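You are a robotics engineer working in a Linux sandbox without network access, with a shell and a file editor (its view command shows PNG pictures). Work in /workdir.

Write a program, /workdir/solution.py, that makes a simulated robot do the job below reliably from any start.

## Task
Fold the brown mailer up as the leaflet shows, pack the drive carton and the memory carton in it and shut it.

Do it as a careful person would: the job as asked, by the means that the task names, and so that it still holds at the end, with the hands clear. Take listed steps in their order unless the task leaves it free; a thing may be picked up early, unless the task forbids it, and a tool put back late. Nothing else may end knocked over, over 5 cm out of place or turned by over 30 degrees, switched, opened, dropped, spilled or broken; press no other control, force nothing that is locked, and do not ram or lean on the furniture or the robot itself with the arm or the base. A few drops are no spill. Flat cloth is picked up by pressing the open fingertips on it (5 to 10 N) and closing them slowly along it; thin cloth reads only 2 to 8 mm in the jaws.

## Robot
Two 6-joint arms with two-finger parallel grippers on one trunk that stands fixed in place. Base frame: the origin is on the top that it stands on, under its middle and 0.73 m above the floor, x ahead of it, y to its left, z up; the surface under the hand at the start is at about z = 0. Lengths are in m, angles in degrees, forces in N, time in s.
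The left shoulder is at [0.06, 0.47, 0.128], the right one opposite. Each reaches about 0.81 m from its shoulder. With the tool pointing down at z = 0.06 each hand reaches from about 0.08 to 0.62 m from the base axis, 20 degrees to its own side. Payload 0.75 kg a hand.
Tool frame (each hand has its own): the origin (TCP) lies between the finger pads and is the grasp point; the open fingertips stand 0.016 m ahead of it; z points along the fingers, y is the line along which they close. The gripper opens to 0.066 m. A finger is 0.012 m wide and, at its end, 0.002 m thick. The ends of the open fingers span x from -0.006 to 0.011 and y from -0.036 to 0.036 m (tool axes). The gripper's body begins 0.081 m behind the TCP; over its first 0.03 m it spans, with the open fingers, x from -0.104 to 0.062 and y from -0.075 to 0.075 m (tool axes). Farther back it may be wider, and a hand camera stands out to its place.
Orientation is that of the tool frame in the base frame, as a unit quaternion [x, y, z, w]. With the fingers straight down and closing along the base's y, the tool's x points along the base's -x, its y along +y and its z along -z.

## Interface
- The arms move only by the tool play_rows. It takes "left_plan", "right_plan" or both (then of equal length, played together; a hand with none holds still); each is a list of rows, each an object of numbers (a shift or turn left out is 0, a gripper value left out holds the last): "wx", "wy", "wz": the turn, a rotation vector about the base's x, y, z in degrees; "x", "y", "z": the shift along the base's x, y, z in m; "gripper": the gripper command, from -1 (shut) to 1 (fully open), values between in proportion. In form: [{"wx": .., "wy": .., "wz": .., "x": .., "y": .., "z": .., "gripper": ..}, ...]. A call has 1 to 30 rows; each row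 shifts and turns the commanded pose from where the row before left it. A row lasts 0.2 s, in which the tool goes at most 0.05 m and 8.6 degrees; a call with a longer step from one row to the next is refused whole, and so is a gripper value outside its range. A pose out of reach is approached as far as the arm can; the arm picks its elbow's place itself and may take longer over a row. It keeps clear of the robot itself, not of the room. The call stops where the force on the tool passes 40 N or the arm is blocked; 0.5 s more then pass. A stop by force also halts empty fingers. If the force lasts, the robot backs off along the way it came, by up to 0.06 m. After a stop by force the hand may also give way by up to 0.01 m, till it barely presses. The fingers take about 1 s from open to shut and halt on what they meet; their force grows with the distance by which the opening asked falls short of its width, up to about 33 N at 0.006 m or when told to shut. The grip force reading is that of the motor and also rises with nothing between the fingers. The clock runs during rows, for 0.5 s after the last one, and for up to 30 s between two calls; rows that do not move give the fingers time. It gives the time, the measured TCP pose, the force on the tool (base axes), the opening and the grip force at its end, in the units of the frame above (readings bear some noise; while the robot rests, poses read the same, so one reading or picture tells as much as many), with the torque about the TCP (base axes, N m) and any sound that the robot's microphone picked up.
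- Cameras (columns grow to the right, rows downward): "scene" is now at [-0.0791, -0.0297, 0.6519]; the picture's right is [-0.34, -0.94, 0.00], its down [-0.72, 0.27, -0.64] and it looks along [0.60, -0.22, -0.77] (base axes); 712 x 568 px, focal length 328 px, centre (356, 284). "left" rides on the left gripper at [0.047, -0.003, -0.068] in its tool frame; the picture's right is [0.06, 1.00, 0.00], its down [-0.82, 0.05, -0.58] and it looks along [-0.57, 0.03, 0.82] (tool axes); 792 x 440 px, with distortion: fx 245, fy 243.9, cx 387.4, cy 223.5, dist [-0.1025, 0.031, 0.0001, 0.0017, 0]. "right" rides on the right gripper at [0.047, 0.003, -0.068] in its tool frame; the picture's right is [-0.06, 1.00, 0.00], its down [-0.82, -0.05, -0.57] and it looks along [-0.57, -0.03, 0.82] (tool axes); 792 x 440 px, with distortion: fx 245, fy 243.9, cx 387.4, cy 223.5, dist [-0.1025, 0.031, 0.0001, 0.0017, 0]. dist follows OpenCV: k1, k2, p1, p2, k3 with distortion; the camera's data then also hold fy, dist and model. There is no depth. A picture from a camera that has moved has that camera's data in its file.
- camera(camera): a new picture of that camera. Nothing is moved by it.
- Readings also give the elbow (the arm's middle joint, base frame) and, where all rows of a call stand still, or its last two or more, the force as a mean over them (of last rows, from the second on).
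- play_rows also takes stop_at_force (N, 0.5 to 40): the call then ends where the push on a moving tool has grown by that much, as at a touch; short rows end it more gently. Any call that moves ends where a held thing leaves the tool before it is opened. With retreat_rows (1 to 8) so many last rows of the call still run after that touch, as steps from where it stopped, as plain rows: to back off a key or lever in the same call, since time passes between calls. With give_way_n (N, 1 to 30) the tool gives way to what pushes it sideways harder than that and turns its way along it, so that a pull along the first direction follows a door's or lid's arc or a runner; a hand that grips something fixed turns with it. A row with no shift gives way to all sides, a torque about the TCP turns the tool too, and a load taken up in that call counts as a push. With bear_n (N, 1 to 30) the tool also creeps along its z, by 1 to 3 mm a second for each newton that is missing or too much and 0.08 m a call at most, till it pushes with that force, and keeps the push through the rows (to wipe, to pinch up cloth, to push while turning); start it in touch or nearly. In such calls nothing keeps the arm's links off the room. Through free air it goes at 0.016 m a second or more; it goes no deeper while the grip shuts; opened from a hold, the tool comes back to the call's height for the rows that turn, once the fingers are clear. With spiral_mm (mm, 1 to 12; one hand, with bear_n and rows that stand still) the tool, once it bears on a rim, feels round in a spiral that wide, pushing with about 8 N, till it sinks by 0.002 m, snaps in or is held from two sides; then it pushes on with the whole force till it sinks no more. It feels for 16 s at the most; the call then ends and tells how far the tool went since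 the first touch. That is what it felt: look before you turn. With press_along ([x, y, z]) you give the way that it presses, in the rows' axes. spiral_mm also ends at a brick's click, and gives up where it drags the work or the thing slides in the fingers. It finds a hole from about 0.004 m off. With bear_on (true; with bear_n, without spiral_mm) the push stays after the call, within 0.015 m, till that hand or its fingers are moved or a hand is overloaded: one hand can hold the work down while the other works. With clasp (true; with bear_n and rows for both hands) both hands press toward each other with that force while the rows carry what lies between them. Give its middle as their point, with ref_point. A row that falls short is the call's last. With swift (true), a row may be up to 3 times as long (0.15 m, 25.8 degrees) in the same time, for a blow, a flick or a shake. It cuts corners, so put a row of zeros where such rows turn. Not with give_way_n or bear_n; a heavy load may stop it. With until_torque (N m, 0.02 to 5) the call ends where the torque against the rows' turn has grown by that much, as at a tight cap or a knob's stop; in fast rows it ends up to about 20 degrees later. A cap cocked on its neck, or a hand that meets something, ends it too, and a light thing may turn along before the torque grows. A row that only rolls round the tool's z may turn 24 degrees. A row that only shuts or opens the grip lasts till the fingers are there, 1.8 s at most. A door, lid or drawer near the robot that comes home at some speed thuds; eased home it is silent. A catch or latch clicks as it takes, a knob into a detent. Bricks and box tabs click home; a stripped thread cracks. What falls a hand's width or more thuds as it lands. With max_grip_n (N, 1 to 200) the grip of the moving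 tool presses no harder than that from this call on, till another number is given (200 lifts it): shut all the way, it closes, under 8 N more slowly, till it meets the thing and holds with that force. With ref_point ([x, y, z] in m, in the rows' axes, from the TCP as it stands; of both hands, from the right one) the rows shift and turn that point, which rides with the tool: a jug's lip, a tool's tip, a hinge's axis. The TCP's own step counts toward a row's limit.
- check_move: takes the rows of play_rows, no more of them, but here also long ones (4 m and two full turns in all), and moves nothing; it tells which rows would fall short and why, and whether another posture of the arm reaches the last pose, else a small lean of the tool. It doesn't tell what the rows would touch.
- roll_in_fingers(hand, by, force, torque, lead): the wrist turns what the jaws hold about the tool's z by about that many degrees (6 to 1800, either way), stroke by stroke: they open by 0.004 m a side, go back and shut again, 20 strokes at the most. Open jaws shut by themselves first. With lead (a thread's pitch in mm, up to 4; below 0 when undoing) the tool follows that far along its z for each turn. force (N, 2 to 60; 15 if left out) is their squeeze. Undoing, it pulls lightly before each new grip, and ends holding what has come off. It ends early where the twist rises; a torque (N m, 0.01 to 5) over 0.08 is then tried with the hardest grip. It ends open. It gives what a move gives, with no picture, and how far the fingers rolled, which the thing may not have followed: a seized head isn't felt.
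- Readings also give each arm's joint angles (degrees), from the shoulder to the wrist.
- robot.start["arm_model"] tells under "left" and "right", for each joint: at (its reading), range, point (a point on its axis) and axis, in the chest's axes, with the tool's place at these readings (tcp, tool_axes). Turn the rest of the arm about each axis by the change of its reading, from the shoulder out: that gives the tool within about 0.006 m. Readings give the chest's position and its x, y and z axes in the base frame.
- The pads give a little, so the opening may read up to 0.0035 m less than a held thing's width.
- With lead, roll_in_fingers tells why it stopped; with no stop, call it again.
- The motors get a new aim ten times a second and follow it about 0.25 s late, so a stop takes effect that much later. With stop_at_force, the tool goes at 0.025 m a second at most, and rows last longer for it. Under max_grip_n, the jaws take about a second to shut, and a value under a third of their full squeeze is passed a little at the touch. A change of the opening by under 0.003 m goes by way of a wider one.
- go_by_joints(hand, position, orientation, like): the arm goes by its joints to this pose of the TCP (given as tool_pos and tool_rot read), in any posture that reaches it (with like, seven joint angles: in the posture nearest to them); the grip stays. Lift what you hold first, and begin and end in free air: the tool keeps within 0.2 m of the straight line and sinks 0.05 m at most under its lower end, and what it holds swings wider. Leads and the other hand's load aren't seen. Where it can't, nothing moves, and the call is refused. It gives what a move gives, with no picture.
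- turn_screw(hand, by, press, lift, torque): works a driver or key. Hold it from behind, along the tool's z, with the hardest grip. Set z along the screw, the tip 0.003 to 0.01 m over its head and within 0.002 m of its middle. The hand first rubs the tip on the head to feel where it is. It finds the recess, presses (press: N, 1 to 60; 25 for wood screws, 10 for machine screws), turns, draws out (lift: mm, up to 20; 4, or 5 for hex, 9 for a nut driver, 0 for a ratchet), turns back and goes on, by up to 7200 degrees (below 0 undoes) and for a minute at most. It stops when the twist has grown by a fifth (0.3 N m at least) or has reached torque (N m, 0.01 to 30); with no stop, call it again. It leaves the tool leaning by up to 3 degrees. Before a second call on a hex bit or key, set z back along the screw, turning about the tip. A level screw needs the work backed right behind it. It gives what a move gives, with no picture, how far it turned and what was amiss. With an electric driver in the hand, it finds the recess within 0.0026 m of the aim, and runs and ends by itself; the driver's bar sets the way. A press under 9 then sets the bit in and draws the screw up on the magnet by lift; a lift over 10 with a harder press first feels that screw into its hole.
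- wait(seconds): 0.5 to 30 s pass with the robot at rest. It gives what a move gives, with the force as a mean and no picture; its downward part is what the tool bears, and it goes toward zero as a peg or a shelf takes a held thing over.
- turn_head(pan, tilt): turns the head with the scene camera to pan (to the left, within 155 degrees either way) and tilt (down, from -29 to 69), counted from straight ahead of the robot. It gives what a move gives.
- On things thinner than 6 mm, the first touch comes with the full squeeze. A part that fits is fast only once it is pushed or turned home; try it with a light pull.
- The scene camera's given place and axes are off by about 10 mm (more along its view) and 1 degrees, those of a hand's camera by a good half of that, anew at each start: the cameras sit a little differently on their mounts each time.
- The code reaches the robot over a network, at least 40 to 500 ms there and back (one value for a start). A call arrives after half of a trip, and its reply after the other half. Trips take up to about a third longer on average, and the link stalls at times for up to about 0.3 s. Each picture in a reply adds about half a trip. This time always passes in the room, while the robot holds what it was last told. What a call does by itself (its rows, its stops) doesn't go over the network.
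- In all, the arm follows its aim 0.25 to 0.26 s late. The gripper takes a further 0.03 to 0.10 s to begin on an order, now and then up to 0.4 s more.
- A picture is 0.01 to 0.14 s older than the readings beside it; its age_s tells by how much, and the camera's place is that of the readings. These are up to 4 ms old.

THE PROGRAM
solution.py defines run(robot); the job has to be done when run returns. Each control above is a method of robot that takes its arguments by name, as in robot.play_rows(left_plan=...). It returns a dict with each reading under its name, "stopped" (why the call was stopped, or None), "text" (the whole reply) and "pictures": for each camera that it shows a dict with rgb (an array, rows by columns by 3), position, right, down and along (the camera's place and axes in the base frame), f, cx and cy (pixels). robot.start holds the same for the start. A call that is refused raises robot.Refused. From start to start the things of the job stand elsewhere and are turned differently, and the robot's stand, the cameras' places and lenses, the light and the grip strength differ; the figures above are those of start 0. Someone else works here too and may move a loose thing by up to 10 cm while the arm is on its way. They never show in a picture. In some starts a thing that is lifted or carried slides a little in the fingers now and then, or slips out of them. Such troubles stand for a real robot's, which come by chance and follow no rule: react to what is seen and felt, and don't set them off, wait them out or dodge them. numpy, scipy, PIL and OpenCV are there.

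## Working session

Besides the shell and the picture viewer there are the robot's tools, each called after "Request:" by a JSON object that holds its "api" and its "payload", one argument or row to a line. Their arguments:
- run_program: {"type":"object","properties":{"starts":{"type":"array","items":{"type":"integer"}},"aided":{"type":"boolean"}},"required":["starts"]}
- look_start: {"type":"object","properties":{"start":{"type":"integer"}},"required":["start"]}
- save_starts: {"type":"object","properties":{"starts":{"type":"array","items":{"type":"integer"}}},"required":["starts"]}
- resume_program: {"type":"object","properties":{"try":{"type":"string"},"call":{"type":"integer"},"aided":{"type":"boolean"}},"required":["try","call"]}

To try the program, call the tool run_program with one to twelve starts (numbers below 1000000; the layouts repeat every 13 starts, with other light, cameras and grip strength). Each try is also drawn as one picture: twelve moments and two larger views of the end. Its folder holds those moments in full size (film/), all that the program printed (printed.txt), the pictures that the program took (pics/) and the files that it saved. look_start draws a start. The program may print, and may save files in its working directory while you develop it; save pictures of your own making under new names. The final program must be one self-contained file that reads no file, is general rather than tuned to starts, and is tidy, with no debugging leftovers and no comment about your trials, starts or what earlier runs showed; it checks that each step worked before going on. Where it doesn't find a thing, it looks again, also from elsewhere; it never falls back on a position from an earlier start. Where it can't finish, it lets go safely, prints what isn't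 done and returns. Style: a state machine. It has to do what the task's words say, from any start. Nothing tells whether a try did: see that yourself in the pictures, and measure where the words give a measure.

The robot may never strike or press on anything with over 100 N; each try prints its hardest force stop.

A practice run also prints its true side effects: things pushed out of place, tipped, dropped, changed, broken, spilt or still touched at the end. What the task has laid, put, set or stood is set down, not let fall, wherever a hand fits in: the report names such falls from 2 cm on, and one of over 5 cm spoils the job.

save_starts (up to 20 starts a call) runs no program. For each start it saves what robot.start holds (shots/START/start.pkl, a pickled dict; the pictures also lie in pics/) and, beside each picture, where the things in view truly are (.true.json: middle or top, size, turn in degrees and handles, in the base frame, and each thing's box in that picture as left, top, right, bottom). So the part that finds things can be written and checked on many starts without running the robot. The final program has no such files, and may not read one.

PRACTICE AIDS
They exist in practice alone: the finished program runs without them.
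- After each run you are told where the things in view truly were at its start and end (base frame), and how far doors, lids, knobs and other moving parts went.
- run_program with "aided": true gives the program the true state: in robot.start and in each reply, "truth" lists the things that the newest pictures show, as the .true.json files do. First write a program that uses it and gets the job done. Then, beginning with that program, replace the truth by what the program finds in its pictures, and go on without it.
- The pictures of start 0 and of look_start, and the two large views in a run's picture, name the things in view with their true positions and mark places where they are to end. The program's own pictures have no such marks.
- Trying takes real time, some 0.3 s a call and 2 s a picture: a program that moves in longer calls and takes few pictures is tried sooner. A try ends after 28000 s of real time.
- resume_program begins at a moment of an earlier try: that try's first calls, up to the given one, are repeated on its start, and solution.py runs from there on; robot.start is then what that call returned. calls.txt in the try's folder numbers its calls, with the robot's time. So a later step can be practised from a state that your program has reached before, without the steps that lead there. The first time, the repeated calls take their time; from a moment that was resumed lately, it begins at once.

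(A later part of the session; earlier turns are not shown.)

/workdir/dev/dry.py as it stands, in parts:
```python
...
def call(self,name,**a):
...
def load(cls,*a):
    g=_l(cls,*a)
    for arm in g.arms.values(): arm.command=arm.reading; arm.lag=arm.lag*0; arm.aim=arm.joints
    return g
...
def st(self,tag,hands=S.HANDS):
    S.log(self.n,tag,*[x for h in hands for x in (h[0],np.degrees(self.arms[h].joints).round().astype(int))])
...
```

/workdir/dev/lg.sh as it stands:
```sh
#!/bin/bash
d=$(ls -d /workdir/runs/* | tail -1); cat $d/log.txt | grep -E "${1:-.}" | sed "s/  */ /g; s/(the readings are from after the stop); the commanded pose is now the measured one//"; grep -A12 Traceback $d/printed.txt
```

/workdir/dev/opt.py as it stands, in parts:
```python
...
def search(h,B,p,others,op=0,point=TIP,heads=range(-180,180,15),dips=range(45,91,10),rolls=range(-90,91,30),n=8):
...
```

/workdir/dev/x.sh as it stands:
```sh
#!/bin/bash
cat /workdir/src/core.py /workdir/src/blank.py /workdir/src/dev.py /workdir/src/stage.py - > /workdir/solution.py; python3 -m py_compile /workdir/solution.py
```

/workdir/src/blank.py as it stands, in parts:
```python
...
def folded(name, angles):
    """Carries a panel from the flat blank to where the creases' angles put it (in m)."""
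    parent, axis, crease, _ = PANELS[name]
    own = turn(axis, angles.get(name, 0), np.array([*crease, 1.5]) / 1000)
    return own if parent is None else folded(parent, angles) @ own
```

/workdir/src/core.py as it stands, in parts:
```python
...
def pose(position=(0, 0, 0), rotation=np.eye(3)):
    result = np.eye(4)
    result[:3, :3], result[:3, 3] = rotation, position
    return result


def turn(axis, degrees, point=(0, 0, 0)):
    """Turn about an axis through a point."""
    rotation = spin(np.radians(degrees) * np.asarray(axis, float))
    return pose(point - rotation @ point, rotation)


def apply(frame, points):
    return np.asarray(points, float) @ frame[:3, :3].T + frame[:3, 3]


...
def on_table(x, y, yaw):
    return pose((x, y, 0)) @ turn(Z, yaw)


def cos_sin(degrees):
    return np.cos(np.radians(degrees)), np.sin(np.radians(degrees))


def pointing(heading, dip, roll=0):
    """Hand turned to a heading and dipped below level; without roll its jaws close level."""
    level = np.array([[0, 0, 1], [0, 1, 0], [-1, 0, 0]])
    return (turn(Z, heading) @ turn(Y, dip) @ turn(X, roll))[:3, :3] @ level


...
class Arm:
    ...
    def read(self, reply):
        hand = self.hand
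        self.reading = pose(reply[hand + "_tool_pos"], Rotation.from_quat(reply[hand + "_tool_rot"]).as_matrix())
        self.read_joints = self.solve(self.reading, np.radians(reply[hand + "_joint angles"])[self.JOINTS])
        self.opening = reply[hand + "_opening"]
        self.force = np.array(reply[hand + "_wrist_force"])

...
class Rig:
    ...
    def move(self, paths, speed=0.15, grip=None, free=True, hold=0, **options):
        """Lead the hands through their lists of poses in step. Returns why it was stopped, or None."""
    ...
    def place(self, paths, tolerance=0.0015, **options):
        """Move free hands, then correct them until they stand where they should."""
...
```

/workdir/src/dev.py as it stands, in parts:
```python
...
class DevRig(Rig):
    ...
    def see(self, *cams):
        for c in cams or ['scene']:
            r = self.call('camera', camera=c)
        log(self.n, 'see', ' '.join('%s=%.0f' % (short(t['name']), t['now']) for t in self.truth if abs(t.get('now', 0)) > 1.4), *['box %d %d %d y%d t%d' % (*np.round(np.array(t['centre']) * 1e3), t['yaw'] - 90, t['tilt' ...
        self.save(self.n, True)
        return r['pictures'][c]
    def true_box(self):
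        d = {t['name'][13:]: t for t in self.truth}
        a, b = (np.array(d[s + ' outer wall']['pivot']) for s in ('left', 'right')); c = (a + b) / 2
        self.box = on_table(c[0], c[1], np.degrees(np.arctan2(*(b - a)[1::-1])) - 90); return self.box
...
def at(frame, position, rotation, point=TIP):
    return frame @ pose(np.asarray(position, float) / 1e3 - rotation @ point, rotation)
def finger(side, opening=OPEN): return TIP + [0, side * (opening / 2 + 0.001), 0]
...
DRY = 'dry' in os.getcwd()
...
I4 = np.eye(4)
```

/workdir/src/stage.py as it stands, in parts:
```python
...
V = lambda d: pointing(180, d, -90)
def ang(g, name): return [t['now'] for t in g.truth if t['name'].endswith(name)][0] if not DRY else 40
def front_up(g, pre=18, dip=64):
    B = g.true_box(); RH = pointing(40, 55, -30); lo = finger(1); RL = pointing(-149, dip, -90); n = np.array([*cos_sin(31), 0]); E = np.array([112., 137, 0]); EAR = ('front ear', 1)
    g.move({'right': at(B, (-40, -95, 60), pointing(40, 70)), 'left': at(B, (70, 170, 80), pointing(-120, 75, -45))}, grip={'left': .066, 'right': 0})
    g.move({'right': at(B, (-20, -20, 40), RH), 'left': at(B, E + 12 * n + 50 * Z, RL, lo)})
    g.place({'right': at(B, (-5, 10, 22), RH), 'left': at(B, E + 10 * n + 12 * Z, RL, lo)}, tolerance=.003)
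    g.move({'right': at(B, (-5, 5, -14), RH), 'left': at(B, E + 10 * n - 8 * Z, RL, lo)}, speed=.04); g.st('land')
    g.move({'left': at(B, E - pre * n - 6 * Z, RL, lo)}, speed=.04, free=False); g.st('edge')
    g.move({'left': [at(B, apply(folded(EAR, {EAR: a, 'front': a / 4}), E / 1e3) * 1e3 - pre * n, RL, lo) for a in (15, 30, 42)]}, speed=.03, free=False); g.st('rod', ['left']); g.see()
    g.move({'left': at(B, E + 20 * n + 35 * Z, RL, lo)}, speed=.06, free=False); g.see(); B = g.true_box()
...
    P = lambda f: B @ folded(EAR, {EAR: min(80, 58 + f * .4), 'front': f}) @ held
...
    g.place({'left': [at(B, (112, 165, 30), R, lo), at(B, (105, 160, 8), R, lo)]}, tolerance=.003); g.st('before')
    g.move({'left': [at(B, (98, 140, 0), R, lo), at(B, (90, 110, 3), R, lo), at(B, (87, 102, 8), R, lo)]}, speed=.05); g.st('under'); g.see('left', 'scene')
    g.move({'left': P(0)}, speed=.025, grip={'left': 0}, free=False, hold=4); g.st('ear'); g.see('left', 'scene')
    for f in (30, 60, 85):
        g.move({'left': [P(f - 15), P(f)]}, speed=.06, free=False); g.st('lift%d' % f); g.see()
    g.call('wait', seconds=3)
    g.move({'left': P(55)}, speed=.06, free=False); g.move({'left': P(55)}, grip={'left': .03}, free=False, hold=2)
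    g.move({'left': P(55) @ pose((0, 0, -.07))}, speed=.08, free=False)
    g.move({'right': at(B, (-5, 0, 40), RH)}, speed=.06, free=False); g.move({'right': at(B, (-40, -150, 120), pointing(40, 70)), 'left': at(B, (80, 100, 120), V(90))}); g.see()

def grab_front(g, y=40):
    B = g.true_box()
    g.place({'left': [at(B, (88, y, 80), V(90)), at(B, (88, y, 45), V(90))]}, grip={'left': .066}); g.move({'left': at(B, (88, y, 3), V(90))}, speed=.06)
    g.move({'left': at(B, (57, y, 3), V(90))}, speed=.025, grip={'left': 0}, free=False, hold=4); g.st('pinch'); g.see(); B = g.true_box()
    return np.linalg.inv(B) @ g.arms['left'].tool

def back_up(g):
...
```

Request:
{"api": "resume_program", "payload": {
  "try": "runs/029_start8",
  "call": 9,
  "aided": true
}}

```text
start 8: the program ran to its end; ended at 62 s after 33 calls; force stops 0; side effects: none; picture: runs/033_start8/film.png
truly, at the start (base frame, m): brown mailer middle [0.331, 0.002, 0.002], turned 82.0 degrees; drive carton middle [0.315, -0.391, 0.013], turned 81.0 degrees; brown mailer inside top [0.327, 0.003, 0.003], turned 82.0 degrees; memory carton middle [0.216, -0.375, 0.013], turned 81.0 degrees; order tray middle [0.266, -0.383, 0.006], turned 81.0 degrees; brown mailer right inner wall middle [0.357, 0.2, 0.002], turned to 0.0 degrees (shut 90.0, open 0.0); brown mailer left inner wall middle [0.304, -0.195, 0.002], turned to 0.0 degrees (shut 90.0, open 0.0); brown mailer left wall top middle [0.309, -0.161, 0.002], turned to 0.0 degrees (shut 90.0, open 0.0); brown mailer right wall top middle [0.353, 0.166, 0.002], turned to 0.0 degrees (shut 90.0, open 0.0); brown mailer left outer wall middle [0.313, -0.127, 0.002], turned to -0.0 degrees (shut 90.0, open 0.0);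 brown mailer right outer wall middle [0.348, 0.131, 0.002], turned to -0.0 degrees (shut 90.0, open 0.0); brown mailer left front ear middle [0.403, -0.13, 0.002], turned to -0.0 degrees (shut 90.0, open 0.0); brown mailer right front ear middle [0.435, 0.11, 0.002], turned to -0.0 degrees (shut 90.0, open 0.0); brown mailer right back ear middle [0.259, 0.134, 0.002], turned to 0.0 degrees (shut 90.0, open 0.0); brown mailer left back ear middle [0.226, -0.106, 0.002], turned to 0.0 degrees (shut 90.0, open 0.0)
truly, at the end (base frame, m): brown mailer middle [0.265, 0.064, 0.002], turned 100.0 degrees; drive carton middle [0.315, -0.391, 0.013], turned 81.0 degrees; brown mailer inside top [0.261, 0.063, 0.003], turned 100.0 degrees; memory carton middle [0.216, -0.375, 0.013], turned 81.0 degrees; brown mailer right front ear middle [0.332, 0.199, 0.005], turned to 7.3 degrees (shut 90.0, open 0.0); brown mailer left wall top middle [0.293, -0.098, 0.002], turned to 0.0 degrees (shut 90.0, open 0.0); brown mailer left outer wall middle [0.287, -0.064, 0.002], turned to -0.0 degrees (shut 90.0, open 0.0); brown mailer left back ear middle [0.198, -0.071, 0.002], turned to 0.0 degrees (shut 90.0, open 0.0); brown mailer left inner wall middle [0.299, -0.132, 0.002], turned to 0.0 degrees (shut 90.0, open 0.0); brown mailer right outer wall middle [0.242, 0.192, 0.002], turned to 0.0 degrees (shut 90.0, open 0.0); brown mailer front wall middle [0.354, 0.08, 0.002], turned to 0.0 degrees (shut 90.0, open 0.0); brown mailer right wall top middle [0.236, 0.227, 0.002], turned to 0.0 degrees (shut 90.0, open 0.0); brown mailer right inner wall middle [0.23, 0.26, 0.002], turned to -0.0 degrees (shut 90.0, open 0.0); brown mailer left front ear middle [0.373, -0.04,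 0.002], turned to 0.0 degrees (shut 90.0, open 0.0); brown mailer left lid wing middle [0.106, -0.076, 0.002], turned to 0.0 degrees (shut 90.0, open 0.0); brown mailer back wall middle [0.175, 0.048, 0.002], turned to 0.0 degrees (shut 90.0, open 0.0)
truly, parts that move: brown mailer right inner wall turns from 90 (shut) to 0 (open) degrees: 0 at the start, 0 to 0 on the way, -0 at the end; brown mailer left inner wall turns from 90 (shut) to 0 (open) degrees: 0 at the start, 0 to 0 on the way, 0 at the end; brown mailer left wall top turns from 90 (shut) to 0 (open) degrees: 0 at the start, 0 to 0 on the way, 0 at the end; brown mailer right wall top turns from 90 (shut) to 0 (open) degrees: 0 at the start, 0 to 0 on the way, 0 at the end; brown mailer left outer wall turns from 90 (shut) to 0 (open) degrees: -0 at the start, -0 to -0 on the way, -0 at the end; brown mailer right outer wall turns from 90 (shut) to 0 (open) degrees: -0 at the start, -0 to -0 on the way, 0 at the end; brown mailer left front ear turns from 90 (shut) to 0 (open) degrees: -0 at the start, -0 to -0 on the way, 0 at the end; brown mailer right front ear turns from 90 (shut) to 0 (open) degrees: -0 at the start, -0 to 9 on the way, 7.3 at the end
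```

```bash
cd /workdir; dev/lg.sh
```

```text
14 land L [ 94.4 127.7 14.4] e [0.1 1.3 7.4] F [ 2 2 24] o64.6 R [-0.8 11.2 6. ] e [ 4.2 6.2 20. ] F [ 0 5 20] o0.1
15 edge L [ 88.7 121.2 14.2] e [18.3 9.2 5.3] F [22 3 6] o65.9 R [-0.7 11.3 6. ] e [ 4.3 6.3 20. ] F [-1 3 20] o0.1
16 rod L [ 67.7 100.3 51.2] e [ 3.2 -1.9 -1.4] F [ 0 1 -9] o65.9
17 see l.fe=9 box 265 68 2 y10 t0
19 see l.fe=9 box 265 68 2 y10 t0
23 before L [106.1 132. 26.4] e [1.1 0.8 0.3] F [ 0 1 -8] o65.9 R [-3.5 7.8 6.1] e [ 4.2 6.4 20.1] F [-1 -1 19] o0.1
24 under L [89. 70.8 27. ] e [ 2. -2.3 1. ] F [-4 5 -3] o65.9 R [-3.5 7.8 6.1] e [ 4.2 6.4 20.1] F [-2 -1 18] o0.1
26 see l.fe=7 box 265 69 2 y10 t0
27 ear L [88. 99.1 8.6] e [ 0. -1.2 -1.4] F [ 9 -7 -3] o0.1 R [-3.4 7.8 6.1] e [ 4.2 6.4 20.1] F [-2 -1 18] o0.1
29 see l.fe=7 box 265 69 2 y10 t0
30 lift30 L [78.6 98.6 22. ] e [-0.8 0.2 -2.1] F [ 9 -11 -5] o0.1 R [-3.4 7.8 6.1] e [ 4.2 6.4 20.1] F [-2 -2 18] o0.1
31 see l.fe=7 box 265 69 2 y10 t0
32 lift60 L [64.7 98.1 29. ] e [-0.3 1.3 -2.5] F [ 2 -2 4] o0.1 R [-3.4 7.9 6.1] e [ 4.3 6.5 20.1] F [-2 -1 17] o0.1
33 see l.fe=7 box 265 69 2 y10 t0
34 lift85 L [52.2 98.5 30.8] e [ 0.5 1.7 -0.4] F [ 1 -3 4] o0.1 R [-3.4 7.9 6.1] e [ 4.3 6.5 20.1] F [-2 -1 18] o0.1
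35 see l.fe=7 box 265 69 2 y10 t0
42 see l.fe=7 box 265 64 2 y10 t0
```

```bash
cd /workdir; sed -i "s/pre=18, dip=64/pre=24, dip=64/; s/at(B, (-20, -20, 40), RH)/at(B, (-10, -50, 40), RH)/; s/at(B, (-5, 10, 22), RH)/at(B, (5, -25, 22), RH)/; s/at(B, (-5, 5, -14), RH)/at(B, (5, -30, -15), RH)/; s/at(B, (-5, 0, 40), RH)/at(B, (5, -35, 40), RH)/; s/at(B, (105, 160, 8), R, lo)\]/at(B, (105, 163, 8), R, lo)]/; s/\[at(B, (98, 140, 0), R, lo), at(B, (90, 110, 3), R, lo)/[at(B, (104, 161, -6), R, lo), at(B, (98, 135, -4), R, lo), at(B, (90, 110, 3), R, lo)/" src/stage.py solution.py; python3 dev/dry.py
```

```text
21 WARN gap 3
22 WARN gap 4
24 WARN gap 1
25 WARN gap 6
26 WARN gap 6
27 WARN gap 6
28 WARN gap 15
34 WARN right body low 10
39 WARN gap 20
```

Request:
{"api": "resume_program", "payload": {
  "try": "runs/029_start8",
  "call": 9,
  "aided": true
}}

```text
start 8: the program ran to its end; ended at 59 s after 30 calls; force stops 1, the hardest at 40 N; side effects: none; picture: runs/034_start8/film.png
truly, at the start (base frame, m): brown mailer middle [0.331, 0.002, 0.002], turned 82.0 degrees; drive carton middle [0.315, -0.391, 0.013], turned 81.0 degrees; brown mailer inside top [0.327, 0.003, 0.003], turned 82.0 degrees; memory carton middle [0.216, -0.375, 0.013], turned 81.0 degrees; order tray middle [0.266, -0.383, 0.006], turned 81.0 degrees; brown mailer right inner wall middle [0.357, 0.2, 0.002], turned to 0.0 degrees (shut 90.0, open 0.0); brown mailer left inner wall middle [0.304, -0.195, 0.002], turned to 0.0 degrees (shut 90.0, open 0.0); brown mailer left wall top middle [0.309, -0.161, 0.002], turned to 0.0 degrees (shut 90.0, open 0.0); brown mailer right wall top middle [0.353, 0.166, 0.002], turned to 0.0 degrees (shut 90.0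, open 0.0); brown mailer left outer wall middle [0.313, -0.127, 0.002], turned to -0.0 degrees (shut 90.0, open 0.0); brown mailer right outer wall middle [0.348, 0.131, 0.002], turned to -0.0 degrees (shut 90.0, open 0.0); brown mailer left front ear middle [0.403, -0.13, 0.002], turned to -0.0 degrees (shut 90.0, open 0.0); brown mailer right front ear middle [0.435, 0.11, 0.002], turned to -0.0 degrees (shut 90.0, open 0.0); brown mailer right back ear middle [0.259, 0.134, 0.002], turned to 0.0 degrees (shut 90.0, open 0.0); brown mailer left back ear middle [0.226, -0.106, 0.002], turned to 0.0 degrees (shut 90.0, open 0.0)
truly, at the end (base frame, m): brown mailer middle [0.26, 0.069, 0.002], turned 104.0 degrees; drive carton middle [0.315, -0.391, 0.013], turned 81.0 degrees; brown mailer inside top [0.256, 0.068, 0.003], turned 104.0 degrees; memory carton middle [0.216, -0.375, 0.013], turned 81.0 degrees; brown mailer right front ear middle [0.318, 0.208, 0.002], turned to 0.0 degrees (shut 90.0, open 0.0); brown mailer left wall top middle [0.3, -0.091, 0.002], turned to 0.0 degrees (shut 90.0, open 0.0); brown mailer left outer wall middle [0.292, -0.058, 0.002], turned to 0.0 degrees (shut 90.0, open 0.0); brown mailer left back ear middle [0.203, -0.071, 0.002], turned to 0.1 degrees (shut 90.0, open 0.0); brown mailer left inner wall middle [0.309, -0.125, 0.002], turned to 0.0 degrees (shut 90.0, open 0.0); brown mailer right outer wall middle [0.229, 0.195, 0.002], turned to 0.3 degrees (shut 90.0, open 0.0); brown mailer front wall middle [0.348, 0.09, 0.002], turned to 0.0 degrees (shut 90.0, open 0.0); brown mailer right wall top middle [0.22, 0.228, 0.002], turned to -0.0 degrees (shut 90.0, open 0.0); brown mailer right inner wall middle [0.212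, 0.262, 0.002], turned to -0.0 degrees (shut 90.0, open 0.0); brown mailer left front ear middle [0.376, -0.027, 0.002], turned to 0.1 degrees (shut 90.0, open 0.0); brown mailer left lid wing middle [0.112, -0.082, 0.002], turned to 0.0 degrees (shut 90.0, open 0.0); brown mailer back wall middle [0.172, 0.047, 0.002], turned to -0.0 degrees (shut 90.0, open 0.0)
truly, parts that move: brown mailer right inner wall turns from 90 (shut) to 0 (open) degrees: 0 at the start, 0 to 0 on the way, -0 at the end; brown mailer left inner wall turns from 90 (shut) to 0 (open) degrees: 0 at the start, 0 to 0 on the way, 0 at the end; brown mailer left wall top turns from 90 (shut) to 0 (open) degrees: 0 at the start, 0 to 0 on the way, 0 at the end; brown mailer right wall top turns from 90 (shut) to 0 (open) degrees: 0 at the start, 0 to 0 on the way, -0 at the end; brown mailer left outer wall turns from 90 (shut) to 0 (open) degrees: -0 at the start, -0 to -0 on the way, 0 at the end; brown mailer right outer wall turns from 90 (shut) to 0 (open) degrees: -0 at the start, -0 to 0.5 on the way, 0.3 at the end; brown mailer left front ear turns from 90 (shut) to 0 (open) degrees: -0 at the start, -0 to 0.1 on the way, 0.1 at the end; brown mailer right front ear turns from 90 (shut) to 0 (open) degrees: -0 at the start, -0 to -0 on the way, 0 at the end
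```

```bash
cd /workdir; dev/lg.sh
```

```text
13 land L [ 93.8 125.9 14.1] e [-0.5 -0.5 7.2] F [ 3 4 25] o64.5 R [ 10.3 -21.6 6. ] e [ 5.3 8.4 21. ] F [-4 1 22] o0.1
14 edge L [ 90. 121. 13.8] e [24.8 12.1 4.9] F [25 9 10] o65.9 R [ 10.2 -21.8 5.9] e [ 5.2 8.2 20.9] F [ -9 -11 21] o0.1
15 rod L [61.5 96.2 50.6] e [ 2. -3. -2.] F [ 0 1 -10] o65.8
16 see box 261 68 2 y14 t0
18 see box 261 69 2 y14 t0
20 before L [106. 132.2 27.2] e [ 1. -2. 1.2] F [-10 6 2] o65.8 R [ 8.5 -26. 6.1] e [ 4. 8.7 21.1] F [-8 -5 21] o0.1
21 !! stopped in row 6 (left hand): the force on the tool passed its limit at 40 N  []
21 under L [105.9 121.6 19.5] e [0. 0. 0.] F [ 5 -5 0] o65.6 R [ 8.9 -25.9 6.6] e [ 4.5 8.8 21.6] F [2 3 2] o0.1
23 see box 261 69 2 y14 t0
24 ear L [ 90.1 101.8 11. ] e [2.1 1.5 1. ] F [3 0 5] o0.0 R [ 8.8 -25.8 6.7] e [ 4.4 9. 21.7] F [1 1 3] o0.1
26 see box 261 69 2 y14 t0
27 lift30 L [ 79.2 104. 20.4] e [-0.2 5.6 -3.8] F [ 9 -11 -4] o0.0 R [ 8.8 -25.8 6.7] e [ 4.4 9. 21.7] F [1 2 2] o0.1
28 see box 261 69 2 y14 t0
29 lift60 L [ 67.1 104.9 28.4] e [ 2.2 8.1 -3.1] F [ 2 -1 4] o0.0 R [ 8.8 -25.8 6.7] e [ 4.4 9. 21.7] F [1 1 1] o0.1
30 see box 261 69 2 y14 t0
31 lift85 L [ 55.9 103.5 30.3] e [ 4.2 6.8 -1. ] F [ 1 -3 4] o0.0 R [ 8.8 -25.8 6.8] e [ 4.4 9. 21.8] F [1 0 0] o0.1
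32 see box 261 69 2 y14 t0
39 see box 260 69 2 y14 t0
```

```bash
cd /workdir; cat > /tmp/b.py <<'E'
exec(open('/workdir/dev/opt.py').read())
EAR=('front ear',1); B=on_table(.27,.065,10)
held=at(I4,(88,105,1.5),pointing(-120,0,-90))
P=lambda f: B@folded(EAR,{EAR:min(80,58+f*.4),'front':f})@held
oth=[(P(f),0) for f in (0,40,60,85)]+[(P(55)@pose((0,0,-.05)),.03)]
for p in ((0,-30,3),(10,-70,3)):
    print(p); search('right',B,p,oth,heads=range(0,121,15),dips=(50,60,70),n=4)
E
python3 /tmp/b.py
```

```text
(0, -30, 3)
gap 65 low 23 (90, 50, 60) [ 57  31  97  54  33 -25]
gap 64 low 22 (90, 50, 90) [57 31 97 55 33  4]
gap 63 low 23 (90, 50, -60) [  57   31   98   55   32 -146]
gap 61 low 22 (75, 50, 90) [ 61  28 103  53  19  19]
(10, -70, 3)
gap 104 low 23 (90, 50, 60) [ 52  28 103  58  34 -33]
gap 103 low 22 (90, 50, 90) [ 52  28 103  58  34  -3]
gap 102 low 23 (90, 50, -60) [  53   28  104   58   34 -153]
gap 101 low 22 (75, 50, 90) [ 56  25 109  62  21   7]
```

```bash
cd /workdir; python3 - <<'E'
s=open('src/stage.py').read()
a=s.index('def front_up'); b=s.index('def grab_front')
s=s[:a]+'''def front_up(g, pre=24, dip=66):
    B = g.true_box(); RH = pointing(90, 55, 90); lo = finger(1); RL = pointing(-149, dip, -90); n = np.array([*cos_sin(31), 0]); E = np.array([112., 137, 0]); EAR = ('front ear', 1); arm = g.arms['left']
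    g.move({'right': at(B, (-40, -60, 60), RH), 'left': at(B, (90, 170, 80), pointing(-120, 75, -45))}, grip={'left': .066, 'right': 0})
    g.move({'right': at(B, (-35, 40, 30), RH), 'left': at(B, E + 12 * n + 50 * Z, RL, lo)})
    for attempt in range(3):
        radial = (apply(B, E / 1e3) - arm.points[0]) * [1, 1, 0] @ B[:3, :3]; radial /= np.linalg.norm(radial); push = -pre * (n - .6 * (n @ radial) * radial)
        g.place({'right': at(B, (-33, 50, 20), RH), 'left': at(B, E + 10 * n + 12 * Z, RL, lo)}, tolerance=.003)
        g.move({'right': at(B, (-33, 45, -15), RH), 'left': at(B, E + 10 * n - 8 * Z, RL, lo)}, speed=.04); g.st('land')
        g.move({'left': at(B, E + push - 5 * Z, RL, lo)}, speed=.04, free=False); g.st('edge')
        g.move({'left': [at(B, apply(folded(EAR, {EAR: a, 'front': a / 4}), E / 1e3) * 1e3 + push, RL, lo) for a in (15, 30, 42)]}, speed=.03, free=False); g.st('rod', ['left']); g.see()
        g.move({'left': at(B, E + 20 * n + 35 * Z, RL, lo), 'right': at(B, (-33, 45, 20), RH)}, speed=.06, free=False); g.see(); B = g.true_box()
        if ang(g, 'right front ear') > 15: break
    held = at(I4, (88, 105, 1.5), pointing(-120, 0, -90))
    P = lambda f: B @ folded(EAR, {EAR: min(80, 58 + f * .4), 'front': f}) @ held
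    R = folded(EAR, {EAR: 58})[:3, :3] @ held[:3, :3]
    g.place({'left': [at(B, (112, 165, 30), R, lo), at(B, (105, 160, 6), R, lo)], 'right': at(B, (0, -15, 20), RH)}, tolerance=.003); g.st('before')
    g.move({'right': at(B, (0, -20, -15), RH)}, speed=.05)
    g.move({'left': [at(B, (98, 135, 5), R, lo), at(B, (87, 102, 8), R, lo)]}, speed=.05); g.st('under'); g.see('left', 'scene')
    g.move({'left': P(0)}, speed=.025, grip={'left': 0}, free=False, hold=4); g.st('ear'); g.see('left', 'scene')
    for f in (30, 60, 85):
        g.move({'left': [P(f - 15), P(f)]}, speed=.06, free=False); g.st('lift%d' % f); g.see()
    g.call('wait', seconds=3)
    g.move({'left': P(55)}, speed=.06, free=False); g.move({'left': P(55)}, grip={'left': .03}, free=False, hold=2)
    g.move({'left': P(55) @ pose((0, 0, -.07))}, speed=.08, free=False)
    g.move({'right': at(B, (0, -25, 40), RH)}, speed=.06, free=False); g.move({'right': at(B, (-40, -150, 120), pointing(40, 70)), 'left': at(B, (80, 100, 120), V(90))}); g.see()

'''+s[b:]
open('src/stage.py','w').write(s)
E
dev/x.sh <<'E'
def run(robot):
    g=DevRig.load(robot,29,9)
    if DRY: g.box=on_table(.263,.065,10)
    front_up(g)
    if ang(g,'front wall')<25: return
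    back_up(g)
E
python3 dev/dry.py
```

```text
35 WARN right body low 10
40 WARN gap 20
```

Request:
{"api": "resume_program", "payload": {
  "try": "runs/029_start8",
  "call": 9,
  "aided": true
}}

```text
start 8: the program ran to its end; ended at 126 s after 69 calls; force stops 0; side effects: mailer is still touched; mailer front is still touched; picture: runs/035_start8/film.png
truly, at the start (base frame, m): brown mailer middle [0.331, 0.002, 0.002], turned 82.0 degrees; drive carton middle [0.315, -0.391, 0.013], turned 81.0 degrees; brown mailer inside top [0.327, 0.003, 0.003], turned 82.0 degrees; memory carton middle [0.216, -0.375, 0.013], turned 81.0 degrees; order tray middle [0.266, -0.383, 0.006], turned 81.0 degrees; brown mailer right inner wall middle [0.357, 0.2, 0.002], turned to 0.0 degrees (shut 90.0, open 0.0); brown mailer left inner wall middle [0.304, -0.195, 0.002], turned to 0.0 degrees (shut 90.0, open 0.0); brown mailer left wall top middle [0.309, -0.161, 0.002], turned to 0.0 degrees (shut 90.0, open 0.0); brown mailer right wall top middle [0.353, 0.166, 0.002], turned to 0.0 degrees (shut 90.0, open 0.0); brown mailer left outer wall middle [0.313, -0.127, 0.002], turned to -0.0 degrees (shut 90.0, open 0.0); brown mailer right outer wall middle [0.348, 0.131, 0.002], turned to -0.0 degrees (shut 90.0, open 0.0); brown mailer left front ear middle [0.403, -0.13, 0.002], turned to -0.0 degrees (shut 90.0, open 0.0); brown mailer right front ear middle [0.435, 0.11, 0.002], turned to -0.0 degrees (shut 90.0, open 0.0); brown mailer right back ear middle [0.259, 0.134, 0.002], turned to 0.0 degrees (shut 90.0, open 0.0); brown mailer left back ear middle [0.226, -0.106, 0.002], turned to 0.0 degrees (shut 90.0, open 0.0)
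truly, at the end (base frame, m): brown mailer middle [0.34, 0.064, 0.002], turned 89.0 degrees; drive carton middle [0.315, -0.391, 0.013], turned 81.0 degrees; brown mailer inside top [0.336, 0.064, 0.003], turned 89.0 degrees; memory carton middle [0.216, -0.375, 0.013], turned 81.0 degrees; brown mailer front wall middle [0.4, 0.062, 0.033], turned to 87.4 degrees (shut 90.0, open 0.0); brown mailer right front ear middle [0.384, 0.176, 0.033], turned to 45.8 degrees (shut 90.0, open 0.0); brown mailer right outer wall middle [0.343, 0.193, 0.002], turned to 0.5 degrees (shut 90.0, open 0.0); brown mailer back wall middle [0.269, 0.065, 0.031], turned to 68.4 degrees (shut 90.0, open 0.0); brown mailer right wall top middle [0.343, 0.228, 0.002], turned to -0.0 degrees (shut 90.0, open 0.0); brown mailer left lid wing middle [0.235, -0.045, 0.114], turned to 1.2 degrees (shut 90.0, open 0.0); brown mailer right back ear middle [0.272, 0.186, 0.03], turned to 0.1 degrees (shut 90.0, open 0.0); brown mailer left front ear middle [0.411, -0.056, 0.031], turned to -30.0 degrees (shut 90.0, open 0.0); brown mailer left back ear middle [0.268, -0.056, 0.03], turned to 0.4 degrees (shut 90.0, open 0.0); brown mailer right inner wall middle [0.344, 0.263, 0.002], turned to -0.0 degrees (shut 90.0, open 0.0); brown mailer left outer wall middle [0.337, -0.066, 0.002], turned to 0.1 degrees (shut 90.0, open 0.0); brown mailer lid middle [0.237, 0.066, 0.114], turned to 0.4 degrees (shut 90.0, open 0.0)
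truly, parts that move: brown mailer right inner wall turns from 90 (shut) to 0 (open) degrees: 0 at the start, 0 to 0 on the way, -0 at the end; brown mailer left inner wall turns from 90 (shut) to 0 (open) degrees: 0 at the start, 0 to 0 on the way, 0 at the end; brown mailer left wall top turns from 90 (shut) to 0 (open) degrees: 0 at the start, -0.1 to 0 on the way, -0 at the end; brown mailer right wall top turns from 90 (shut) to 0 (open) degrees: 0 at the start, 0 to 0 on the way, -0 at the end; brown mailer left outer wall turns from 90 (shut) to 0 (open) degrees: -0 at the start, -2.5 to 0.8 on the way, 0.1 at the end; brown mailer right outer wall turns from 90 (shut) to 0 (open) degrees: -0 at the start, -3.2 to 0.5 on the way, 0.5 at the end; brown mailer left front ear turns from 90 (shut) to 0 (open) degrees: -0 at the start, -63.2 to -0 on the way, -30 at the end; brown mailer right front ear turns from 90 (shut) to 0 (open) degrees: -0 at the start, -0 to 81.6 on the way, 45.8 at the end
```

```bash
cd /workdir; dev/lg.sh
```

```text
13 land L [ 93.6 125.9 13.4] e [-0.4 -0.3 7.6] F [ 2 3 24] o64.5 R [-31.2 52.6 3.3] e [ 1.8 7.6 18.3] F [ 1 2 19] o0.1
14 edge L [ 88.5 118.6 12.9] e [22.5 11.5 4.1] F [24 5 2] o65.9 R [-31.5 52.8 3.5] e [ 1.5 7.8 18.5] F [ 0 0 19] o0.1
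15 rod L [ 80.3 102.1 55.9] e [20. 4.9 4.4] F [11 7 -1] o65.8
16 see l.fe=53 F=11 box 262 67 2 y9 t0
18 see l.fe=23 box 262 62 2 y10 t0
23 before L [103.9 131.5 25. ] e [-1.1 0.4 1. ] F [10 -7 -5] o65.8 R [ -1.4 -16.3 20.6] e [-1.4 -1.3 0.6] F [10 12 -5] o0.1
25 under L [95.8 77.5 25. ] e [ 8.8 4.3 -1.1] F [-7 15 3] o65.8 R [ 3.3 -14.9 3.6] e [ 3.3 5.1 18.6] F [-1 -3 15] o0.1
27 see l.fe=60 box 264 65 2 y10 t0
28 ear L [ 92.5 102.1 9. ] e [ 4.5 1.8 -1. ] F [14 -7 1] o1.8 R [ 3. -14.8 3.7] e [ 3. 5.2 18.7] F [-2 -3 15] o0.1
30 see l.fe=58 F=3 box 263 63 2 y9 t0
31 lift30 L [85.1 99.4 25.2] e [5.7 1. 1. ] F [12 -9 1] o1.8 R [ 2.9 -14.7 3.6] e [ 2.9 5.3 18.6] F [-3 -3 15] o0.1
32 see l.fe=70 F=29 box 263 63 2 y10 t0
33 lift60 L [69.8 96.3 36.6] e [ 4.8 -0.5 5.1] F [ 2 0 10] o1.8 R [ 2.9 -14.6 3.6] e [ 2.9 5.4 18.6] F [-3 -2 14] o0.1
34 see l.fe=81 F=57 box 263 63 2 y10 t0
35 lift85 L [54.3 95.7 38.7] e [ 2.5 -1. 7.4] F [-3 -1 11] o1.8 R [ 3. -14.6 3.6] e [ 3. 5.4 18.6] F [-3 -2 14] o0.1
36 see l.fe=81 F=80 box 263 63 2 y10 t0
43 see l.fe=46 F=44 box 262 59 2 y9 t0
48 pinch L [61.5 40.3 3.5] e [4.5 0.3 0.5] F [ 10 -12 2] o1.9 R [ -42.7 -149.9 122.3] e [-4.4 -2.6 2.3] F [ 6 8 -2] o0.1
49 see F=89 l.fe=46 box 267 58 2 y9 t0
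51 see F=89 l.fe=46 box 336 62 2 y-2 t0
51 moved L [57. 42.6 3. ] e [ 0.8 -1.1 -0.6] F [-14 13 2] o1.9 R [ -86.9 -162. 122.3] e [-4.2 -3.9 2.3] F [ 4 7 -2] o0.1
55 hold L [60.1 44.8 3.1] e [ 3.9 1. -0.5] F [-7 7 3] o1.9 R [-111.3 -77.3 6.9] e [ 0.7 4.7 18.9] F [-6 -1 19] o0.1
56 see F=90 l.fe=46 box 339 64 2 y-3 t0
57 J50 L [28.2 51.8 90.9] e [11.3 7. -4.1] F [19 -9 2] o1.9 R [-111.7 -76.7 7.5] e [ 0.3 5.3 19.5] F [-6 -4 20] o0.1
58 see F=52 l.fe=46 B=25 Lid=13 box 321 70 52 y0 t38
59 J100 L [-70.4 47.8 122.4] e [8.3 3.1 7.6] F [10 -8 10] o1.7 R [-111.5 -76.4 6.7] e [ 0.5 5.6 18.7] F [-3 -3 19] o0.1
60 see F=5 l.fe=46 B=93 box 273 71 60 y0 t93
61 J115 L [-94.9 45.3 119.2] e [ 9.7 0.6 18.6] F [ 5 -2 21] o1.7 R [-111.5 -76.4 6.5] e [ 0.5 5.6 18.5] F [-5 -5 19] o0.1
62 see F=3 l.fe=46 B=104 r.fe=-23 box 261 71 59 y0 t105
63 J125 L [-119.4 43.6 110.2] e [ 1.5 -1.1 19.1] F [-5 1 24] o1.7 R [-111.5 -76.4 6.6] e [ 0.5 5.6 18.6] F [-4 -5 18] o0.1
64 see F=-3 l.fe=46 B=117 r.fe=-63 box 249 71 54 y0 t117
65 right off L [-121.4 41.6 107.6] e [-0.5 -3.1 16.5] F [-4 4 14] o1.7 R [-152.2 -229.8 96.3] e [-2.2 0.2 6.3] F [ 0 14 -2] o0.1
66 see F=-6 l.fe=46 B=120 r.fe=-30 box 249 68 53 y-1 t120
67 J135 L [-133.2 42.1 84.4] e [ 0.9 -2.6 6.7] F [-3 -1 16] o1.7
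68 see F=-16 l.fe=46 l.S=-2 B=137 r.fe=-30 r.S=-2 box 252 69 42 y-1 t138
69 J145 L [-146.2 40. 75.5] e [-0. -4.8 12. ] F [-4 0 18] o1.7
70 see F=-18 l.fe=46 Lid=11 l.S=-3 B=139 r.fe=-30 r.S=-2 box 247 67 43 y-2 t150
72 see F=-19 l.fe=46 Lid=11 l.S=-2 B=140 r.fe=-30 r.S=-2 box 246 67 43 y-2 t152
73 J90 L [-56.2 41.2 121.8] e [ 2.8 -3.5 5.2] F [-8 11 2] o1.7
74 see F=-3 l.fe=46 B=94 r.fe=-30 box 286 64 60 y-2 t94
75 J45 L [25.4 44.2 89.1] e [ 3.8 -0.6 3.9] F [-9 11 1] o1.7
76 see F=43 l.fe=46 B=68 r.fe=-30 box 324 63 45 y-1 t46
77 J0 L [60.1 44.7 2.9] e [ 1.1 -0. -1.7] F [ 3 -4 7] o1.7
78 see F=87 l.fe=46 B=68 r.fe=-30 box 340 64 2 y-1 t0
```

```bash
cd /workdir; dev/m.py - 3 1.0 s-11:150,120,520,480 s-10:150,120,520,480 s-9:150,120,520,480 s-8:150,120,520,480 s-5:150,120,520,480 s-1:150,120,520,480
```

```text
(1110, 720)
```

View /workdir/pics/a.png

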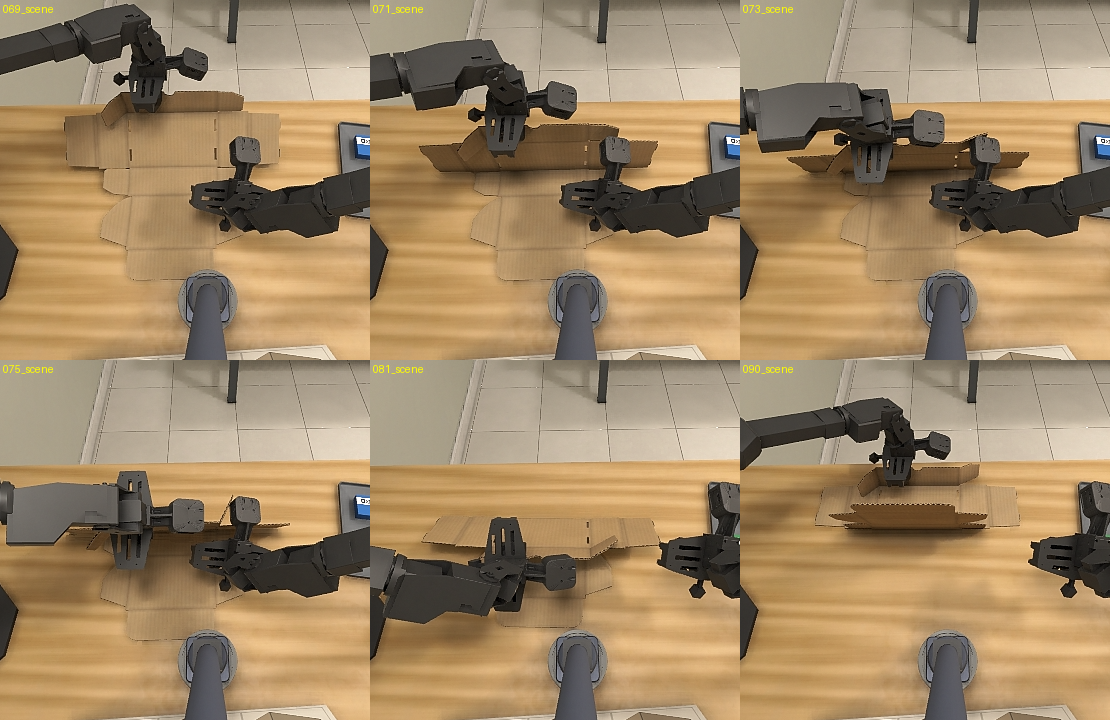

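```bash
cd /workdir; grep -E "see|---" runs/026_start8/log.txt | sed 's/  */ /g' | cut -c1-50 | tr '\n' ';'; grep -E "^(6[5-9]|7[0-8]) " runs/035_start8/calls.txt | tr '\n' ';'
```

```text
99 see F=33 box 256 -5 2 y-17 t0;101 see F=90 box 262 -3 2 y-17 t0;--- 90 0;103 see F=90 box 262 -3 2 y-17 t0;107 see F=49 box 245 2 2 y-18 t0;109 see F=49 box 245 2 2 y-18 t0;--- 90 25;114 see F=90 box 251 4 2 y-19 t0;119 see F=52 box 235 8 2 y-19 t0;121 see F=52 box 235 8 2 y-19 t0;--- 110 0;130 see F=104 box 234 14 2 y-19 t1;134 see F=56 box 226 15 2 y-20 t0;136 see F=56 box 226 15 2 y-20 t0;--- 132 0;145 see F=123 B=2 box 227 26 4 y-19 t2;149 see F=64 box 221 23 2 y-20 t0;151 see F=64 box 221 23 2 y-20 t0;--- 132 25;156 see F=122 B=3 box 221 36 4 y-19 t3;161 see F=73 box 221 31 2 y-20 t0;163 see F=73 box 221 31 2 y-20 t0;65 95.0 s play_rows;66 95.1 s camera;67 96.3 s play_rows;68 96.4 s camera;69 97.8 s play_rows;70 97.9 s camera;71 118.7 s wait;72 118.8 s camera;73 121.8 s play_rows;74 121.9 s camera;75 123.9 s play_rows;76 124.0 s camera;77 126.0 s play_rows;78 126.2 s camera;
```

```bash
cd /workdir; dev/x.sh <<'E'
def run(robot):
    g=DevRig.load(robot,35,72); B=g.box; y=44; h=3
    def J(b, push=0, lean=None):
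        F = turn(-Y, b, (-.059, 0, .0015)); p = apply(F, np.array([59 - push, y, 1.5]) / 1e3) * 1e3; d = lean or max(90, b)
        return at(B, p + h * np.array([cos_sin(d)[0], 0, cos_sin(d)[1]]), V(d))
    def rest():
        g.move({'left':[J(b,4) for b in (130,110,90,70,50,40)]},speed=.08,free=False); g.see()
        g.move({'left':[J(b,8) for b in (60,80,100,120)]+[J(145,14,130)]},speed=.08,free=False); g.see()
    R=pointing(90,70,0)
    for b,z in ((150,25),(165,8)):
        g.place({'right':[at(B,(-105,-170,120),R),at(B,(-105,-75,75),R)]},tolerance=.004)
        g.move({'right':at(B,(-105,-75,30),R)},speed=.05); g.st('touch'); g.see()
        g.move({'right':at(B,(-105,-75,z-12),R),'left':J(b,0,b-20)},speed=.04,free=False); g.st('press'); g.see()
        g.call('wait',seconds=15)
        g.move({'right':[at(B,(-105,-75,70),R),at(B,(-130,-260,140),R)]},speed=.08,free=False)
        rest()
E
python3 dev/dry.py
```

```text
73 WARN gap 17
74 WARN gap 17
80 WARN gap 17
81 WARN gap 11
```

Request:
{"api": "resume_program", "payload": {
  "try": "runs/035_start8",
  "call": 72,
  "aided": true
}}

```text
start 8: the program ran to its end; ended at 194 s after 26 calls; force stops 3, the hardest at 43 N; side effects: mailer is still touched; mailer front is still touched; picture: runs/036_start8/film.png
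truly, at the start (base frame, m): brown mailer middle [0.331, 0.002, 0.002], turned 82.0 degrees; drive carton middle [0.315, -0.391, 0.013], turned 81.0 degrees; brown mailer inside top [0.327, 0.003, 0.003], turned 82.0 degrees; memory carton middle [0.216, -0.375, 0.013], turned 81.0 degrees; order tray middle [0.266, -0.383, 0.006], turned 81.0 degrees; brown mailer right inner wall middle [0.357, 0.2, 0.002], turned to 0.0 degrees (shut 90.0, open 0.0); brown mailer left inner wall middle [0.304, -0.195, 0.002], turned to 0.0 degrees (shut 90.0, open 0.0); brown mailer left wall top middle [0.309, -0.161, 0.002], turned to 0.0 degrees (shut 90.0, open 0.0); brown mailer right wall top middle [0.353, 0.166, 0.002], turned to 0.0 degrees (shut 90.0, open 0.0); brown mailer left outer wall middle [0.313, -0.127, 0.002], turned to -0.0 degrees (shut 90.0, open 0.0); brown mailer right outer wall middle [0.348, 0.131, 0.002], turned to -0.0 degrees (shut 90.0, open 0.0); brown mailer left front ear middle [0.403, -0.13, 0.002], turned to -0.0 degrees (shut 90.0, open 0.0); brown mailer right front ear middle [0.435, 0.11, 0.002], turned to -0.0 degrees (shut 90.0, open 0.0); brown mailer right back ear middle [0.259, 0.134, 0.002], turned to 0.0 degrees (shut 90.0, open 0.0); brown mailer left back ear middle [0.226, -0.106, 0.002], turned to 0.0 degrees (shut 90.0, open 0.0)
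truly, at the end (base frame, m): brown mailer middle [0.254, 0.066, 0.059], turned 91.0 degrees; drive carton middle [0.315, -0.391, 0.013], turned 81.0 degrees; memory carton middle [0.216, -0.375, 0.013], turned 81.0 degrees; brown mailer front wall middle [0.2, 0.065, 0.131], turned to -3.5 degrees (shut 90.0, open 0.0); brown mailer right front ear middle [0.183, 0.178, 0.119], turned to 45.7 degrees (shut 90.0, open 0.0); brown mailer right outer wall middle [0.252, 0.196, 0.059], turned to -0.8 degrees (shut 90.0, open 0.0); brown mailer lid middle [0.171, 0.064, 0.002], turned to 9.8 degrees (shut 90.0, open 0.0); brown mailer back wall middle [0.259, 0.066, 0.007], turned to 118.5 degrees (shut 90.0, open 0.0); brown mailer left front ear middle [0.223, -0.034, 0.145], turned to -80.4 degrees (shut 90.0, open 0.0); brown mailer left inner wall middle [0.258, -0.133, 0.06], turned to 0.0 degrees (shut 90.0, open 0.0); brown mailer right lid wing middle [0.168, 0.175, 0.002], turned to 1.3 degrees (shut 90.0, open 0.0); brown mailer right wall top middle [0.252, 0.231, 0.059], turned to 0.1 degrees (shut 90.0, open 0.0); brown mailer right back ear middle [0.259, 0.187, 0.007], turned to -0.8 degrees (shut 90.0, open 0.0); brown mailer left wall top middle [0.257, -0.099, 0.06], turned to -0.0 degrees (shut 90.0, open 0.0); brown mailer tuck flap middle [0.086, 0.063, 0.002], turned to 1.2 degrees (shut 90.0, open 0.0); brown mailer left outer wall middle [0.256, -0.064, 0.059], turned to -0.7 degrees (shut 90.0, open 0.0)
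truly, parts that move: brown mailer right inner wall turns from 90 (shut) to 0 (open) degrees: 0 at the start, 0 to 0.1 on the way, 0.1 at the end; brown mailer left inner wall turns from 90 (shut) to 0 (open) degrees: 0 at the start, 0 to 0 on the way, 0 at the end; brown mailer left wall top turns from 90 (shut) to 0 (open) degrees: 0 at the start, 0 to 0 on the way, -0 at the end; brown mailer right wall top turns from 90 (shut) to 0 (open) degrees: 0 at the start, 0 to 0.1 on the way, 0.1 at the end; brown mailer left outer wall turns from 90 (shut) to 0 (open) degrees: -0 at the start, -10.9 to 0.8 on the way, -0.7 at the end; brown mailer right outer wall turns from 90 (shut) to 0 (open) degrees: -0 at the start, -3.1 to 0.5 on the way, -0.8 at the end; brown mailer left front ear turns from 90 (shut) to 0 (open) degrees: -0 at the start, -140 to -0 on the way, -80.4 at the end; brown mailer right front ear turns from 90 (shut) to 0 (open) degrees: -0 at the start, -0 to 81.6 on the way, 45.7 at the end
```

```bash
cd /workdir; dev/lg.sh
```

```text
76 touch L [-147.8 40.1 73.2] e [-1.6 -4.6 9.7] F [-5 1 14] o2.0 R [-99.1 -69.9 52.9] e [ 5.9 5.1 22.9] F [ 2 2 22] o0.1
77 see F=-21 r.S=-2 r.fe=-29 l.fe=46 r.be=-4 Lid=13 B=140 l.S=-2 box 247 68 43 y-2 t153
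78 press L [-158.2 41.4 66.6] e [ 4.9 -2.6 3.8] F [6 8 1] o2.0 R [-101.1 -64.9 49.9] e [ 3.9 10.1 36.9] F [-1 -2 31] o0.1
79 see F=-28 r.S=-2 l.fe=46 r.be=-3 r.fe=-29 Lid=21 B=140 box 240 70 44 y-1 t161
83 see F=48 l.fe=46 B=68 r.fe=-29 Lid=10 box 325 61 40 y-1 t40
84 !! stopped in row 16 (left hand): the force on the tool passed its limit at 40 N  []
85 see l.fe=46 B=117 Lid=10 r.fe=-29 box 256 67 60 y-1 t127
89 touch L [-119.6 47.2 107.3] e [ 1.3 7.8 -0.8] F [-2 7 -6] o4.8 R [-106.8 -66.4 56.4] e [-1.8 8.6 26.4] F [ 5 -17 27] o0.1
90 see F=-12 r.S=-11 r.fe=-140 r.be=7 l.fe=46 Lid=9 B=133 box 252 72 57 y-15 t134
91 !! stopped in row 12 (left hand): the force on the tool passed its limit at 43 N  []
91 press L [-158.8 42.7 81.1] e [0. 0. 0.] F [-2 1 4] o3.0 R [-105.2 -60.3 30.5] e [0. 0. 0.] F [-1 -6 -2] o0.1
92 see F=6 B=137 r.S=-3 l.fe=46 Lid=8 r.fe=-107 l.S=-3 box 220 64 43 y-13 t142
96 see F=45 l.fe=46 r.fe=-80 B=68 Lid=10 box 328 59 41 y1 t42
97 !! stopped in row 16 (left hand): the force on the tool passed its limit at 40 N  []
98 see F=-4 l.fe=46 Lid=10 B=118 r.fe=-80 box 254 66 59 y1 t128
```

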